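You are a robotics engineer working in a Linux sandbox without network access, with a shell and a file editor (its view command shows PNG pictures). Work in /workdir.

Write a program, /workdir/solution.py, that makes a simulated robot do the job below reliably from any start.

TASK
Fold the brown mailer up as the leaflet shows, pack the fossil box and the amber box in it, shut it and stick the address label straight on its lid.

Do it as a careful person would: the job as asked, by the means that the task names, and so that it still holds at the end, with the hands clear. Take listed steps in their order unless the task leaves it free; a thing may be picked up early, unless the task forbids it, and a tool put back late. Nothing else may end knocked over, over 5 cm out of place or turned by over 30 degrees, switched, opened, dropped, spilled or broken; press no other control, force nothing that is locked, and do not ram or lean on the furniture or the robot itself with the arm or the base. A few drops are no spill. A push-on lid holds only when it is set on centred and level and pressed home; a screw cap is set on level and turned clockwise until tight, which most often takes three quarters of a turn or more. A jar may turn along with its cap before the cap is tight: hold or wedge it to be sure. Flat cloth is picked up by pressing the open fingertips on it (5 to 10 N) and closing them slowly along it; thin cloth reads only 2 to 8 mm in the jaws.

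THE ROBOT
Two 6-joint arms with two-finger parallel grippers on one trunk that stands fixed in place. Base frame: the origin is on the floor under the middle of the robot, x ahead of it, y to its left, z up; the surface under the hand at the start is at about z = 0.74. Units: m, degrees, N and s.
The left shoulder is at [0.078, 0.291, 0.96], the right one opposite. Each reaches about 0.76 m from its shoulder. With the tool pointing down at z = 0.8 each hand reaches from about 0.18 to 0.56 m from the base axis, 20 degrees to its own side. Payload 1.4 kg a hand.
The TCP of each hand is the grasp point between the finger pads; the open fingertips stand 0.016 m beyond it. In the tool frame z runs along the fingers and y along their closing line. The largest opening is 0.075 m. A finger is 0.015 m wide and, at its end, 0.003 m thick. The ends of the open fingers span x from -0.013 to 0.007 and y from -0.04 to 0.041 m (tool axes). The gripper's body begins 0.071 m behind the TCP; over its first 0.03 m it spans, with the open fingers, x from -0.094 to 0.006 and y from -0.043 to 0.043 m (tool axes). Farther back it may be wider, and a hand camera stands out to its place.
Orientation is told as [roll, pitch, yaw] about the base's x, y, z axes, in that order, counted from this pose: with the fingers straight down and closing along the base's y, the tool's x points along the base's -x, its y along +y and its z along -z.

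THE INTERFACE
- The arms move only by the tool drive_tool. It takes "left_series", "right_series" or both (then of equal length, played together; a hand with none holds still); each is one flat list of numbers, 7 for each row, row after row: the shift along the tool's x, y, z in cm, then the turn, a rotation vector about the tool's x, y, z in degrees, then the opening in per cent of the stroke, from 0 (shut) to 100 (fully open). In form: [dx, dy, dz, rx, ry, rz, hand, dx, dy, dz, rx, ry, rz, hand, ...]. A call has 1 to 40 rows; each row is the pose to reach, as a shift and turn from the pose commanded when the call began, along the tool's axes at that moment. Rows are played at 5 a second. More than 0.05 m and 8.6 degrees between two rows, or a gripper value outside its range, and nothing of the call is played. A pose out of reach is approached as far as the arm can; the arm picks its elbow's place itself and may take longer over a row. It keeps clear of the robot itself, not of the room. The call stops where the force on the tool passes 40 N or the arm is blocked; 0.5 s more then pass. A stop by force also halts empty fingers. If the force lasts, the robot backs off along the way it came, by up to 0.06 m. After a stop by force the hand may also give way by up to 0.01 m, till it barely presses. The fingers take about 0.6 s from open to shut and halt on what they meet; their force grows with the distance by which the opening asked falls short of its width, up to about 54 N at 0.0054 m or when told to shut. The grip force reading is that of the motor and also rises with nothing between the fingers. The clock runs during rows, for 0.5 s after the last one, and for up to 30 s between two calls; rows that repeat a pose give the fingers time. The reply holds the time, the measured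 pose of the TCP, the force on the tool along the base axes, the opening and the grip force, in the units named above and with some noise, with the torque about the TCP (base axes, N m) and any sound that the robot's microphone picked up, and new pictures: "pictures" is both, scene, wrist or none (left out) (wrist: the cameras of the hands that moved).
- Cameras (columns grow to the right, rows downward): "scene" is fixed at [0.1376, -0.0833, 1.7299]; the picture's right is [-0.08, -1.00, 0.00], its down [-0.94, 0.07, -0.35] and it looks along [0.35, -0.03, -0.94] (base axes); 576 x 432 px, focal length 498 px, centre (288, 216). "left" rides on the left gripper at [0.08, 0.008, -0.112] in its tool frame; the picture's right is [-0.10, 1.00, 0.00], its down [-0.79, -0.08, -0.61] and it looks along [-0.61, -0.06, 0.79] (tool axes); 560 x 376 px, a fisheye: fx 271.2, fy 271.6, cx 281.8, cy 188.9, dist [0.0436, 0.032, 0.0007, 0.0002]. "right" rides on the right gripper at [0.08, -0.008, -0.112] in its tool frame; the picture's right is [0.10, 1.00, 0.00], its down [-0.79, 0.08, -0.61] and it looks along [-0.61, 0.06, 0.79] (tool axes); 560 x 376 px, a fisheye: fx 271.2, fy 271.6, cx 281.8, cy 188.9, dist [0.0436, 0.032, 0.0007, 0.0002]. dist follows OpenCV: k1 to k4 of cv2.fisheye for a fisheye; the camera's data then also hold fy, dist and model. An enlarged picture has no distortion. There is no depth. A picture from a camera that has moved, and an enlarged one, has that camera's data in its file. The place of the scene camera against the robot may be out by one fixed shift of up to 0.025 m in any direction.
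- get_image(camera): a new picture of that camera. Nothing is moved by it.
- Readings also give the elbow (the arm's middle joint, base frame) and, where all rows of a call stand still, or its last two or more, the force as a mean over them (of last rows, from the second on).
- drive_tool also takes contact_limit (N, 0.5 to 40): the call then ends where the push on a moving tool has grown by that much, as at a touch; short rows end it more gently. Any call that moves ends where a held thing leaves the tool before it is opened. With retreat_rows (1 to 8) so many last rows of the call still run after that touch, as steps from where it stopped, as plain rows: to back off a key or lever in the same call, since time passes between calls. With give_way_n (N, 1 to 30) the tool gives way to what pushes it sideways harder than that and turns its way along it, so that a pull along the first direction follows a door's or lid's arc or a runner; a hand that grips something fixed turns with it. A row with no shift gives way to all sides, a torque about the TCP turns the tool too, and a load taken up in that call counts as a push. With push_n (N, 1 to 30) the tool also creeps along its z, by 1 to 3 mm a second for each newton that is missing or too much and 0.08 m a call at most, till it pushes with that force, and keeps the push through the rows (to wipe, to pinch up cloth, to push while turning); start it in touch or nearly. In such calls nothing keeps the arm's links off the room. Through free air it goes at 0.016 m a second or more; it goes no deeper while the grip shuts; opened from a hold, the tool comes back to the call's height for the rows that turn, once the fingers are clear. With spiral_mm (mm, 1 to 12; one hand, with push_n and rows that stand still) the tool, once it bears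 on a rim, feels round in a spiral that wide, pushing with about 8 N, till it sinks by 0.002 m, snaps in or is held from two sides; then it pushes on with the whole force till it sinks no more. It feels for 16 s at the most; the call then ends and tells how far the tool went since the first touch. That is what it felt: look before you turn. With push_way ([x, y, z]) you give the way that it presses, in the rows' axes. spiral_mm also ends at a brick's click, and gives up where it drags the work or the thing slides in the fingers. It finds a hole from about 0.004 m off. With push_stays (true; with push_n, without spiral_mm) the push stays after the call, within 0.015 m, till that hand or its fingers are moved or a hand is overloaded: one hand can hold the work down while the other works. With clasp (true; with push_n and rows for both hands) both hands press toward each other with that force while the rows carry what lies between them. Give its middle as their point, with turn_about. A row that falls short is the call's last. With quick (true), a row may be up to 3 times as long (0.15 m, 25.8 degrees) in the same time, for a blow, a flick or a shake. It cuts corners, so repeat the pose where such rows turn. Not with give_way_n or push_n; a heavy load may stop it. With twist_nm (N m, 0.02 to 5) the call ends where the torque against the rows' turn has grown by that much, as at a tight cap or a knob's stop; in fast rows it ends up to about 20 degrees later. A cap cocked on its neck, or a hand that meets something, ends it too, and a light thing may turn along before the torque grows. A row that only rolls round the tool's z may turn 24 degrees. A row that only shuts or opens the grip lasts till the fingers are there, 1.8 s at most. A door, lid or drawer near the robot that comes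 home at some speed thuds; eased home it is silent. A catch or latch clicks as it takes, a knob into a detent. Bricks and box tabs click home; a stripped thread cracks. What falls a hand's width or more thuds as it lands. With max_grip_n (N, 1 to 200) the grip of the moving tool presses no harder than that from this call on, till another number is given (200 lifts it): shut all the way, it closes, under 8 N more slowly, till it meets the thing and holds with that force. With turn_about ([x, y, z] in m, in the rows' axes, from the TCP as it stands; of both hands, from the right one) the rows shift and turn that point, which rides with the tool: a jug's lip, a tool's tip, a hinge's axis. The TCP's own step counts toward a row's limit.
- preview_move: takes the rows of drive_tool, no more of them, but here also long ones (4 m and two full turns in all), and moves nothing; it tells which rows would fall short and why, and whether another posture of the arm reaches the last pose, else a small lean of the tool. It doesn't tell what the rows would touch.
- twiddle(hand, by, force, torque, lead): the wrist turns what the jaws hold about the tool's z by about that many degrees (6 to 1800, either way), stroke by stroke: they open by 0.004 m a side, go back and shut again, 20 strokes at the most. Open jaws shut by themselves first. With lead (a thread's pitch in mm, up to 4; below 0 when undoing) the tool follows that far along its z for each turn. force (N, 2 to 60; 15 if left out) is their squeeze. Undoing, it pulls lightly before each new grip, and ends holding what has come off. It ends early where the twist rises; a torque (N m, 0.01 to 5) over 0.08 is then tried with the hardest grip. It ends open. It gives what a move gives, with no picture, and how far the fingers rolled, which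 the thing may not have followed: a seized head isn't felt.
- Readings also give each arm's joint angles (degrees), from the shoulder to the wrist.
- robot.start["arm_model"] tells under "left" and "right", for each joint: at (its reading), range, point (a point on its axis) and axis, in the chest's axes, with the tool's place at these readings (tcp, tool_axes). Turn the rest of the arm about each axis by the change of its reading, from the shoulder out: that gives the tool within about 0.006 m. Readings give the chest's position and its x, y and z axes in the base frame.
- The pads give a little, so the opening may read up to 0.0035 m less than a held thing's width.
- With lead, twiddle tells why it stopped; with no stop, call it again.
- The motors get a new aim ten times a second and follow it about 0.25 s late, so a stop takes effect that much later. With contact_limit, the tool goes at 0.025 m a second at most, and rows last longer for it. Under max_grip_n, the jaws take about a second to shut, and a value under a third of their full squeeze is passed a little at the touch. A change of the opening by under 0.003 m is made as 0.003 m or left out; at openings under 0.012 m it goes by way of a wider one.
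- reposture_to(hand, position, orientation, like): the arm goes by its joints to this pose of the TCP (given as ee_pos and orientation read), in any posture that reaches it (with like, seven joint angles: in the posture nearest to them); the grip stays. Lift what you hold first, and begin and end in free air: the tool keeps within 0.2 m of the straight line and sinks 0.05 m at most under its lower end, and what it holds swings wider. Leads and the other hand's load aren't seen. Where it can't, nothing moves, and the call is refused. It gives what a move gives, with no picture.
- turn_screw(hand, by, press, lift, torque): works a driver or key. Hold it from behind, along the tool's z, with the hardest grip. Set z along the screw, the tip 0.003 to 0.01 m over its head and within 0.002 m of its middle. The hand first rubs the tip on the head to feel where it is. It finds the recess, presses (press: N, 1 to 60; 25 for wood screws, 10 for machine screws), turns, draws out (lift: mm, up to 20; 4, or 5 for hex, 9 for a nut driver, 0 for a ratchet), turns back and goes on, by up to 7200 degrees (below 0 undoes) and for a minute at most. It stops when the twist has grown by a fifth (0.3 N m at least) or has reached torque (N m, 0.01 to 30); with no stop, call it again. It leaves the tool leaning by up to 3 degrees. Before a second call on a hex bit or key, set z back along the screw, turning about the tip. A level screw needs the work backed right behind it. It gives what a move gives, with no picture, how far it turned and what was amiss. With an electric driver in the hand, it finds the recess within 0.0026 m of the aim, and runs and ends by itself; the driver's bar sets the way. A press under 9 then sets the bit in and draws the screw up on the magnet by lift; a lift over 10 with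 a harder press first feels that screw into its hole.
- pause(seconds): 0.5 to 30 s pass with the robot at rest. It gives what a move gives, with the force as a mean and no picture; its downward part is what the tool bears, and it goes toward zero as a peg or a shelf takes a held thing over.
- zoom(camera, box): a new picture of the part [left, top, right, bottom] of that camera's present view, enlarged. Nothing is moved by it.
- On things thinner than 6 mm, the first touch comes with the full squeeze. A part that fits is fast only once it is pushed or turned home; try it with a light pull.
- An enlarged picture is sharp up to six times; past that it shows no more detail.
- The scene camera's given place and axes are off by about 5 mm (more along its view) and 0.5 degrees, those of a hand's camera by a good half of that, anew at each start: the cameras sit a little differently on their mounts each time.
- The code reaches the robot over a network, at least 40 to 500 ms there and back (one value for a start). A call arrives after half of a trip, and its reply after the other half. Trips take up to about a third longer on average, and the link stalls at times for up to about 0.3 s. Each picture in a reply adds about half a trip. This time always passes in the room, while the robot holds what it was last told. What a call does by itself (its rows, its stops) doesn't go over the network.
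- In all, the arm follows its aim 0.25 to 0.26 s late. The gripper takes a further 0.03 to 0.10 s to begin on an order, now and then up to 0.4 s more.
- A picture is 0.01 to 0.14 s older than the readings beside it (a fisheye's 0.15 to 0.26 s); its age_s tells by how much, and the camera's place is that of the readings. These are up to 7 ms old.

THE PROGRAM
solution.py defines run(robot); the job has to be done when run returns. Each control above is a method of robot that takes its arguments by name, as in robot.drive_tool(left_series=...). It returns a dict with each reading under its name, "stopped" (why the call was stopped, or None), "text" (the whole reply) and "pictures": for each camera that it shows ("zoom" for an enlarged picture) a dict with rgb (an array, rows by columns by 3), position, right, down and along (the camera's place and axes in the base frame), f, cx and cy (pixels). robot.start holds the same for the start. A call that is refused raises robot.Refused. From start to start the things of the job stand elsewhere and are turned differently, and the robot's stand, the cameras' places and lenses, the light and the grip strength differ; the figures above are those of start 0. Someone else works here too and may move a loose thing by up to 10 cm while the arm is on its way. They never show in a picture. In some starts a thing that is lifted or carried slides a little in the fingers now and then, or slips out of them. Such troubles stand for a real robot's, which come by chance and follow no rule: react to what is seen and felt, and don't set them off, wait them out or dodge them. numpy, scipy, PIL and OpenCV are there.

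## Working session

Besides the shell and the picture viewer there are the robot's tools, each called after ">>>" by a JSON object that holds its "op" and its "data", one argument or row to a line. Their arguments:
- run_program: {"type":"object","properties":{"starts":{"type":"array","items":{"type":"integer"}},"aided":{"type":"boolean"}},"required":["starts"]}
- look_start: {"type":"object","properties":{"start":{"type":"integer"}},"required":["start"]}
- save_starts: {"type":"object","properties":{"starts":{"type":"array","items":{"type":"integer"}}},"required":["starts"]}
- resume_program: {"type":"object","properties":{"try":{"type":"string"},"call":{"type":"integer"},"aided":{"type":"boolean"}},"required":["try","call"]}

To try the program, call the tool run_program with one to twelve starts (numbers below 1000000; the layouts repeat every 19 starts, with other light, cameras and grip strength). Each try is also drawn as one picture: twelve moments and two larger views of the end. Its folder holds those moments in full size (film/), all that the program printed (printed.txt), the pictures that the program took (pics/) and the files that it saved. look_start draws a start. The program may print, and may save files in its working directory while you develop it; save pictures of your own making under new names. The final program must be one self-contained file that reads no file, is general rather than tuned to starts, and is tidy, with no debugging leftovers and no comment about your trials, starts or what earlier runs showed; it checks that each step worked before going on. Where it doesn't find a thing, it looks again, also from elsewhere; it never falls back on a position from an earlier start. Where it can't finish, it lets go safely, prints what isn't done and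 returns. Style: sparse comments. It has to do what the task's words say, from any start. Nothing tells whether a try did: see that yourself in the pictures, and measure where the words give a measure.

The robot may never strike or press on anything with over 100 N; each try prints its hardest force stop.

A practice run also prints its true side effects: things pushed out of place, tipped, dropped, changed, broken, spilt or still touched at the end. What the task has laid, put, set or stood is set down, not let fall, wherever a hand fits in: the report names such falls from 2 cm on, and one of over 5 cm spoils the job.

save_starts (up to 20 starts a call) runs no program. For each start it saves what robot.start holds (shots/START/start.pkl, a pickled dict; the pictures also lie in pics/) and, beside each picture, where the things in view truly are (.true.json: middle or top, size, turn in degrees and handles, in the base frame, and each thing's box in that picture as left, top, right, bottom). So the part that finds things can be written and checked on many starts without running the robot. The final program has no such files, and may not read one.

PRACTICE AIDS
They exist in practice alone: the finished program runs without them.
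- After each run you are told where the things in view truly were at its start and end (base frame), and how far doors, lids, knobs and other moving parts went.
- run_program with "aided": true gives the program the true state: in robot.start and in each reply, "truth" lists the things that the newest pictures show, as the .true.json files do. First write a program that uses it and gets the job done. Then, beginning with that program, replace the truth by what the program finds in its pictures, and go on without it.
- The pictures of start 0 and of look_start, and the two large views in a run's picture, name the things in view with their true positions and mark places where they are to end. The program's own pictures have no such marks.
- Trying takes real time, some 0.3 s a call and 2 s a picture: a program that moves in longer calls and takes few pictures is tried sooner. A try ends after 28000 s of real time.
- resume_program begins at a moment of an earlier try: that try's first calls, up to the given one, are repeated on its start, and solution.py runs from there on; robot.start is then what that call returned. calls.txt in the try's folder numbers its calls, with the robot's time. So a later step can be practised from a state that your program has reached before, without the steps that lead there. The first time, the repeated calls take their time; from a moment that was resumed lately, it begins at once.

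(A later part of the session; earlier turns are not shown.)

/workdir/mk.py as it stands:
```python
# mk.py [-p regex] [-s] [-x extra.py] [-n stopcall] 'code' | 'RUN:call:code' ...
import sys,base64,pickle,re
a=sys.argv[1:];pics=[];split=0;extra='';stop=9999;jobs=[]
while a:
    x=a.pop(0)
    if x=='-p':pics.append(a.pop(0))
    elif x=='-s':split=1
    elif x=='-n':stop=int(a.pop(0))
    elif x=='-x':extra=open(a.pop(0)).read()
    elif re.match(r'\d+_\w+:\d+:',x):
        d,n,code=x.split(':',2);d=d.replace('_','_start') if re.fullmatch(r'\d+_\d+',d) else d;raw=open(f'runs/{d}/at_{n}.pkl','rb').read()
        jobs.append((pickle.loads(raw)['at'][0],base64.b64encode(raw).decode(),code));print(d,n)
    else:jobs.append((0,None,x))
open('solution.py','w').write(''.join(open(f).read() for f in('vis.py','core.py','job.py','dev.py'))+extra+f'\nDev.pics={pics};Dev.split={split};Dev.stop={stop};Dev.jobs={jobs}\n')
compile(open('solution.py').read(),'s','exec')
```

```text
truly, parts that move: brown mailer right inner wall turns from 90 (shut) to 0 (open) degrees: 0 at the start, -3.7 to 111.9 on the way, 98.5 at the end; brown mailer right wall top turns from 90 (shut) to 0 (open) degrees: 0 at the start, 0 to 98.9 on the way, 80.8 at the end; brown mailer right front ear turns from 90 (shut) to 0 (open) degrees: -0 at the start, -2.8 to 146.8 on the way, 89.5 at the end; brown mailer right outer wall turns from 90 (shut) to 0 (open) degrees: -0 at the start, -0 to 90.4 on the way, 89.6 at the end; brown mailer left front ear turns from 90 (shut) to 0 (open) degrees: -0 at the start, -0.1 to 148.6 on the way, 89.5 at the end; brown mailer left wall top turns from 90 (shut) to 0 (open) degrees: 0 at the start, -0.2 to 98.8 on the way, 80.9 at the end; brown mailer left inner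 wall turns from 90 (shut) to 0 (open) degrees: 0 at the start, -2.6 to 113.4 on the way, 98.3 at the end; brown mailer left outer wall turns from 90 (shut) to 0 (open) degrees: -0 at the start, -0 to 90.6 on the way, 89.6 at the end
packing the fossil box: the fossil box is not to be seen
packing the fossil box: the fossil box is not to be seen
packing the fossil box: the fossil box is not to be seen
packing the fossil box: the fossil box is not to be seen
packing the fossil box: the fossil box is not to be seen

start 226: the program ran to its end; ended at 1450 s after 483 calls; force stops 0; side effects: none; picture: runs/093_start226/film.png
truly, at the start (base frame, m): brown mailer middle [0.281, 0.047, 0.741], turned -60.0 degrees; fossil box middle [0.377, 0.338, 0.753], turned 96.0 degrees; brown mailer inside top [0.284, 0.049, 0.743], turned -60.0 degrees; amber box middle [0.473, 0.348, 0.753], turned 96.0 degrees; address label middle [0.411, -0.274, 0.815], turned -76.0 degrees; brown mailer right front ear middle [0.263, -0.086, 0.741], turned to -0.0 degrees (shut 90.0, open 0.0); brown mailer right outer wall middle [0.339, -0.053, 0.741], turned to -0.0 degrees (shut 90.0, open 0.0); brown mailer front wall middle [0.209, 0.005, 0.741], turned to 0.0 degrees (shut 90.0, open 0.0); brown mailer right wall top middle [0.355, -0.081, 0.741], turned to 0.0 degrees (shut 90.0, open 0.0); brown mailer right inner wall middle [0.371, -0.109, 0.741], turned to 0.0 degrees (shut 90.0, open 0.0); brown mailer right back ear middle [0.405, -0.003, 0.741], turned to 0.0 degrees (shut 90.0, open 0.0); brown mailer back wall middle [0.353, 0.089, 0.741], turned to -0.0 degrees (shut 90.0, open 0.0); brown mailer left back ear middle [0.299, 0.18, 0.741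], turned to 0.0 degrees (shut 90.0, open 0.0); brown mailer left lid wing middle [0.376, 0.214, 0.741], turned to 0.0 degrees (shut 90.0, open 0.0); brown mailer left front ear middle [0.156, 0.098, 0.741], turned to -0.0 degrees (shut 90.0, open 0.0); brown mailer left outer wall middle [0.223, 0.147, 0.741], turned to -0.0 degrees (shut 90.0, open 0.0)
truly, at the end (base frame, m): brown mailer middle [0.399, 0.135, 0.741], turned -55.0 degrees; address label middle [0.419, 0.124, 0.8], turned -55.0 degrees; brown mailer right wall top middle [0.447, 0.067, 0.801], turned to 82.8 degrees (shut 90.0, open 0.0); brown mailer right lid wing middle [0.441, 0.077, 0.777], turned to 98.2 degrees (shut 90.0, open 0.0); brown mailer right inner wall middle [0.445, 0.07, 0.772], turned to 96.5 degrees (shut 90.0, open 0.0); brown mailer right outer wall middle [0.449, 0.065, 0.771], turned to 89.6 degrees (shut 90.0, open 0.0); brown mailer right front ear middle [0.422, 0.05, 0.77], turned to 89.5 degrees (shut 90.0, open 0.0); brown mailer lid middle [0.399, 0.135, 0.798], turned to 91.5 degrees (shut 90.0, open 0.0); brown mailer tuck flap middle [0.357, 0.105, 0.77], turned to 88.1 degrees (shut 90.0, open 0.0); brown mailer front wall middle [0.355, 0.103, 0.771], turned to 89.3 degrees (shut 90.0, open 0.0); brown mailer back wall middle [0.442, 0.166, 0.771], turned to 91.0 degrees (shut 90.0, open 0.0); brown mailer left lid wing middle [0.356, 0.196, 0.777], turned to 89.0 degrees (shut 90.0, open 0.0); brown mailer left wall top middle [0.351, 0.202, 0.801], turned to 81.2 degrees (shut 90.0, open 0.0); brown mailer left inner wall middle [0.353, 0.199, 0.773], turned to 98.0 degrees (shut 90.0, open 0.0); brown mailer left outer wall middle [0.349, 0.205, 0.771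], turned to 89.6 degrees (shut 90.0, open 0.0); mailer leaflet middle [0.701, -0.045, 0.873], turned -82.0 degrees
truly, parts that move: brown mailer right front ear turns from 90 (shut) to 0 (open) degrees: -0 at the start, -0 to 145.9 on the way, 89.5 at the end; brown mailer right outer wall turns from 90 (shut) to 0 (open) degrees: -0 at the start, -0 to 90.4 on the way, 89.6 at the end; brown mailer front wall turns from 90 (shut) to 0 (open) degrees: 0 at the start, 0 to 98.6 on the way, 89.3 at the end; brown mailer right wall top turns from 90 (shut) to 0 (open) degrees: 0 at the start, 0 to 99.2 on the way, 82.8 at the end; brown mailer right inner wall turns from 90 (shut) to 0 (open) degrees: 0 at the start, -3.4 to 112.2 on the way, 96.5 at the end; brown mailer right back ear turns from 90 (shut) to 0 (open) degrees: 0 at the start, -20.9 to 152.6 on the way, 89.5 at the end; brown mailer back wall turns from 90 (shut) to 0 (open) degrees: -0 at the start, -0 to 145.3 on the way, 91 at the end; brown mailer left back ear turns from 90 (shut) to 0 (open) degrees: 0 at the start, -20.9 to 142 on the way, 89.5 at the end
packing the fossil box: the fossil box is not where it was
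sticking the label on: the mailer is not where it was

start 225: the program ran to its end; ended at 1656 s after 567 calls; force stops 0; side effects: none; picture: runs/093_start225/film.png
truly, at the start (base frame, m): brown mailer middle [0.285, -0.122, 0.741], turned -100.0 degrees; fossil box middle [0.41, 0.236, 0.753], turned 73.0 degrees; brown mailer inside top [0.289, -0.122, 0.743], turned -100.0 degrees; amber box middle [0.502, 0.208, 0.753], turned 73.0 degrees; address label middle [0.399, -0.413, 0.815], turned -62.0 degrees; brown mailer right back ear middle [0.347, -0.241, 0.741], turned to 0.0 degrees (shut 90.0, open 0.0); brown mailer right lid wing middle [0.432, -0.245, 0.741], turned to 0.0 degrees (shut 90.0, open 0.0); label feeder middle [0.44, -0.391, 0.777], turned -62.0 degrees; brown mailer right wall top middle [0.259, -0.268, 0.741], turned to 0.0 degrees (shut 90.0, open 0.0); brown mailer right outer wall middle [0.265, -0.236, 0.741], turned to -0.0 degrees (shut 90.0, open 0.0); brown mailer right inner wall middle [0.254, -0.3, 0.741], turned to 0.0 degrees (shut 90.0, open 0.0); brown mailer back wall middle [0.367, -0.136, 0.741], turned to -0.0 degrees (shut 90.0, open 0.0); brown mailer lid middle [0.448, -0.15, 0.741], turned to -0.0 degrees (shut 90.0, open 0.0); brown mailer left wall top middle [0.311, 0.024, 0.741], turned to 0.0 degrees (shut 90.0, open 0.0); brown mailer left inner wall middle [0.316, 0.056, 0.741], turned to 0.0 degrees (shut 90.0, open 0.0); brown mailer left front ear middle [0.223, -0.003, 0.741], turned to -0.0 degrees (shut 90.0, open 0.0)
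truly, at the end (base frame, m): brown mailer middle [0.381, -0.019, 0.741], turned -60.0 degrees; address label middle [0.399, -0.035, 0.8], turned -60.0 degrees; label feeder middle [0.439, -0.391, 0.777], turned -61.0 degrees
truly, parts that move: brown mailer right back ear turns from 90 (shut) to 0 (open) degrees: 0 at the start, -22.3 to 158.8 on the way, 89.5 at the end; brown mailer right lid wing turns from 90 (shut) to 0 (open) degrees: 0 at the start, -3.8 to 153.6 on the way, 91.8 at the end; brown mailer right wall top turns from 90 (shut) to 0 (open) degrees: 0 at the start, -0.2 to 99 on the way, 81.3 at the end; brown mailer right outer wall turns from 90 (shut) to 0 (open) degrees: -0 at the start, -0 to 90.5 on the way, 89.6 at the end; brown mailer right inner wall turns from 90 (shut) to 0 (open) degrees: 0 at the start, -3.3 to 112.2 on the way, 98 at the end; brown mailer back wall turns from 90 (shut) to 0 (open) degrees: -0 at the start, -0 to 145.8 on the way, 91.2 at the end; brown mailer lid turns from 90 (shut) to 0 (open) degrees: -0 at the start, -6.8 to 91.4 on the way, 91.4 at the end; brown mailer left wall top turns from 90 (shut) to 0 (open) degrees: 0 at the start, 0 to 99 on the way, 80.8 at the end

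start 227: the program ran to its end; ended at 1043 s after 380 calls; force stops 0; side effects: none; picture: runs/093_start227/film.png
truly, at the start (base frame, m): brown mailer middle [0.463, -0.018, 0.741], turned -79.0 degrees; fossil box middle [0.625, 0.304, 0.753], turned -72.0 degrees; brown mailer inside top [0.467, -0.017, 0.743], turned -79.0 degrees; amber box middle [0.534, 0.275, 0.753], turned -72.0 degrees; address label middle [0.51, -0.305, 0.815], turned -104.0 degrees; brown mailer right front ear middle [0.402, -0.138, 0.741], turned to -0.0 degrees (shut 90.0, open 0.0); brown mailer front wall middle [0.381, -0.034, 0.741], turned to 0.0 degrees (shut 90.0, open 0.0); brown mailer right outer wall middle [0.484, -0.132, 0.741], turned to -0.0 degrees (shut 90.0, open 0.0); brown mailer right wall top middle [0.49, -0.164, 0.741], turned to 0.0 degrees (shut 90.0, open 0.0); brown mailer left front ear middle [0.362, 0.071, 0.741], turned to -0.0 degrees (shut 90.0, open 0.0); brown mailer right inner wall middle [0.497, -0.196, 0.741], turned to 0.0 degrees (shut 90.0, open 0.0); brown mailer left outer wall middle [0.441, 0.095, 0.741], turned to -0.0 degrees (shut 90.0, open 0.0); brown mailer right back ear middle [0.563, -0.107, 0.741], turned to 0.0 degrees (shut 90.0, open 0.0); brown mailer back wall middle [0.545, -0.002, 0.741], turned to -0.0 degrees (shut 90.0, open 0.0); brown mailer left wall top middle [0.435, 0.128, 0.741], turned to 0.0 degrees (shut 90.0, open 0.0); brown mailer left inner wall middle [0.429, 0.159, 0.741], turned to 0.0 degrees (shut 90.0, open 0.0)
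truly, at the end (base frame, m): brown mailer middle [0.414, 0.066, 0.741], turned -77.0 degrees; fossil box middle [0.689, 0.313, 0.753], turned -74.0 degrees; brown mailer inside top [0.418, 0.067, 0.743], turned -77.0 degrees; amber box middle [0.564, 0.283, 0.753], turned -73.0 degrees; address label middle [0.51, -0.305, 0.815], turned -104.0 degrees
truly, parts that move: brown mailer right front ear turns from 90 (shut) to 0 (open) degrees: -0 at the start, -0 to 149.3 on the way, 89.5 at the end; brown mailer front wall turns from 90 (shut) to 0 (open) degrees: 0 at the start, 0 to 95.8 on the way, 89.9 at the end; brown mailer right outer wall turns from 90 (shut) to 0 (open) degrees: -0 at the start, -0 to 90.5 on the way, 89.6 at the end; brown mailer right wall top turns from 90 (shut) to 0 (open) degrees: 0 at the start, -0.2 to 99 on the way, 80.7 at the end; brown mailer left front ear turns from 90 (shut) to 0 (open) degrees: -0 at the start, -1.4 to 148.4 on the way, 89.5 at the end; brown mailer right inner wall turns from 90 (shut) to 0 (open) degrees: 0 at the start, -4.4 to 114.2 on the way, 99.2 at the end; brown mailer left outer wall turns from 90 (shut) to 0 (open) degrees: -0 at the start, -0 to 90.5 on the way, 89.6 at the end; brown mailer right back ear turns from 90 (shut) to 0 (open) degrees: 0 at the start, -27.8 to 166.6 on the way, 89.5 at the end
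packing the fossil box: the fingers hold 12.3 mm
packing the fossil box: the fingers hold 0.0 mm
packing the fossil box: [574. 303. 842.] is out of reach for the left arm
packing the fossil box: [577. 305. 841.] is out of reach for the left arm
packing the fossil box: [577. 305. 841.] is out of reach for the left arm

start 209: the program ran to its end; ended at 1529 s after 512 calls; force stops 0; side effects: none; picture: runs/093_start209/film.png
truly, at the start (base frame, m): brown mailer middle [0.432, -0.033, 0.741], turned -110.0 degrees; fossil box middle [0.532, 0.252, 0.753], turned -103.0 degrees; brown mailer inside top [0.436, -0.034, 0.743], turned -110.0 degrees; amber box middle [0.438, 0.273, 0.753], turned -103.0 degrees; address label middle [0.471, -0.367, 0.815], turned -55.0 degrees; brown mailer right front ear middle [0.319, -0.105, 0.741], turned to -0.0 degrees (shut 90.0, open 0.0); brown mailer right outer wall middle [0.394, -0.141, 0.741], turned to -0.0 degrees (shut 90.0, open 0.0); brown mailer right wall top middle [0.383, -0.172, 0.741], turned to 0.0 degrees (shut 90.0, open 0.0); brown mailer right inner wall middle [0.372, -0.203, 0.741], turned to 0.0 degrees (shut 90.0, open 0.0); brown mailer front wall middle [0.354, -0.005, 0.741], turned to 0.0 degrees (shut 90.0, open 0.0); brown mailer right back ear middle [0.474, -0.16, 0.741], turned to 0.0 degrees (shut 90.0, open 0.0); brown mailer back wall middle [0.511, -0.061, 0.741], turned to -0.0 degrees (shut 90.0, open 0.0); brown mailer left front ear middle [0.39, 0.095, 0.741], turned to -0.0 degrees (shut 90.0, open 0.0); brown mailer left outer wall middle [0.471, 0.076, 0.741], turned to -0.0 degrees (shut 90.0, open 0.0); brown mailer right lid wing middle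 [0.557, -0.179, 0.741], turned to 0.0 degrees (shut 90.0, open 0.0); brown mailer lid middle [0.588, -0.088, 0.741], turned to -0.0 degrees (shut 90.0, open 0.0)
truly, at the end (base frame, m): brown mailer middle [0.384, -0.031, 0.741], turned -60.0 degrees; address label middle [0.399, -0.047, 0.8], turned -61.0 degrees; label feeder middle [0.508, -0.341, 0.777], turned -55.0 degrees
truly, parts that move: brown mailer right front ear turns from 90 (shut) to 0 (open) degrees: -0 at the start, -0 to 147.1 on the way, 89.5 at the end; brown mailer right outer wall turns from 90 (shut) to 0 (open) degrees: -0 at the start, -0 to 90.5 on the way, 89.6 at the end; brown mailer right wall top turns from 90 (shut) to 0 (open) degrees: 0 at the start, -0.2 to 99.1 on the way, 80.9 at the end; brown mailer right inner wall turns from 90 (shut) to 0 (open) degrees: 0 at the start, -4.2 to 113.5 on the way, 98.4 at the end; brown mailer front wall turns from 90 (shut) to 0 (open) degrees: 0 at the start, 0 to 98.4 on the way, 89.4 at the end; brown mailer right back ear turns from 90 (shut) to 0 (open) degrees: 0 at the start, -23.9 to 161.7 on the way, 89.5 at the end; brown mailer back wall turns from 90 (shut) to 0 (open) degrees: -0 at the start, -0 to 146.4 on the way, 91.1 at the end; brown mailer left front ear turns from 90 (shut) to 0 (open) degrees: -0 at the start, -2.7 to 150.7 on the way, 89.5 at the end

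start 22: the program ran to its end; ended at 1371 s after 484 calls; force stops 0; side effects: none; picture: runs/093_start22/film.png
truly, at the start (base frame, m): brown mailer middle [0.395, -0.011, 0.741], turned -62.0 degrees; fossil box middle [0.474, 0.287, 0.753], turned 103.0 degrees; brown mailer inside top [0.399, -0.009, 0.743], turned -62.0 degrees; amber box middle [0.568, 0.308, 0.753], turned 103.0 degrees; address label middle [0.524, -0.32, 0.815], turned -125.0 degrees; brown mailer front wall middle [0.322, -0.05, 0.741], turned to 0.0 degrees (shut 90.0, open 0.0); brown mailer right front ear middle [0.372, -0.143, 0.741], turned to -0.0 degrees (shut 90.0, open 0.0); brown mailer left front ear middle [0.273, 0.044, 0.741], turned to -0.0 degrees (shut 90.0, open 0.0); brown mailer right outer wall middle [0.449, -0.113, 0.741], turned to -0.0 degrees (shut 90.0, open 0.0); brown mailer right wall top middle [0.464, -0.142, 0.741], turned to 0.0 degrees (shut 90.0, open 0.0); brown mailer left outer wall middle [0.341, 0.091, 0.741], turned to -0.0 degrees (shut 90.0, open 0.0); brown mailer right inner wall middle [0.48, -0.171, 0.741], turned to 0.0 degrees (shut 90.0, open 0.0); brown mailer left wall top middle [0.326, 0.12, 0.741], turned to 0.0 degrees (shut 90.0, open 0.0); brown mailer back wall middle [0.469, 0.028, 0.741], turned to -0.0 degrees (shut 90.0, open 0.0); brown mailer left inner wall middle [0.311, 0.149, 0.741], turned to 0.0 degrees (shut 90.0, open 0.0); brown mailer right back ear middle [0.517, -0.067, 0.741], turned to 0.0 degrees (shut 90.0, open 0.0)
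truly, at the end (base frame, m): brown mailer middle [0.412, 0.06, 0.741], turned -59.0 degrees; fossil box middle [0.429, 0.037, 0.751], turned -151.0 degrees; amber box middle [0.4, 0.088, 0.751], turned -149.0 degrees; address label middle [0.524, -0.32, 0.815], turned -125.0 degrees; label feeder middle [0.561, -0.347, 0.777], turned -125.0 degrees; yellow t-shirt middle [0.656, -0.525, 0.785], its own corners (two of the hem, then the upper outer ends) [[0.654, -0.588, 0.747], [0.651, -0.536, 0.746], [0.752, -0.469, 0.746], [0.573, -0.574, 0.746]], the middle of its top edge [0.68, -0.472, 0.761], 16% lying open; washing trug middle [0.66, -0.527, 0.775], turned -90.0 degrees
truly, parts that move: brown mailer front wall turns from 90 (shut) to 0 (open) degrees: 0 at the start, 0 to 96.7 on the way, 89.4 at the end; brown mailer right front ear turns from 90 (shut) to 0 (open) degrees: -0 at the start, -0 to 153.1 on the way, 89.5 at the end; brown mailer left front ear turns from 90 (shut) to 0 (open) degrees: -0 at the start, -1.4 to 147.8 on the way, 89.5 at the end; brown mailer right outer wall turns from 90 (shut) to 0 (open) degrees: -0 at the start, -0 to 90.5 on the way, 89.6 at the end; brown mailer right wall top turns from 90 (shut) to 0 (open) degrees: 0 at the start, -0.1 to 99.2 on the way, 81 at the end; brown mailer left outer wall turns from 90 (shut) to 0 (open) degrees: -0 at the start, -0 to 90.4 on the way, 89.6 at the end; brown mailer right inner wall turns from 90 (shut) to 0 (open) degrees: 0 at the start, -3.7 to 111.6 on the way, 98.2 at the end; brown mailer left wall top turns from 90 (shut) to 0 (open) degrees: 0 at the start, 0 to 98.8 on the way, 80.9 at the end
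sticking the label on: the address label is not where it was
sticking the label on: the address label is not where it was
sticking the label on: the address label is not where it was
```

```bash
cd /workdir && ls && ls runs | tail -15 && wc -l vis.py core.py job.py dev.py mk.py
```

```text
core.py
dev.py
dry.py
ed.py
flt.sh
job.py
lg.sh
log.txt
mk.py
mk.sh
mont.py
old
pics
runs
shots
show.sh
solution.py
start0
sum.sh
tmp
vis.py
090_start38
090_start46
090_start49
093_start200
093_start209
093_start210
093_start211
093_start214
093_start215
093_start218
093_start22
093_start221
093_start225
093_start226
093_start227
  293 vis.py
  286 core.py
  418 job.py
   82 dev.py
   15 mk.py
 1094 total
```

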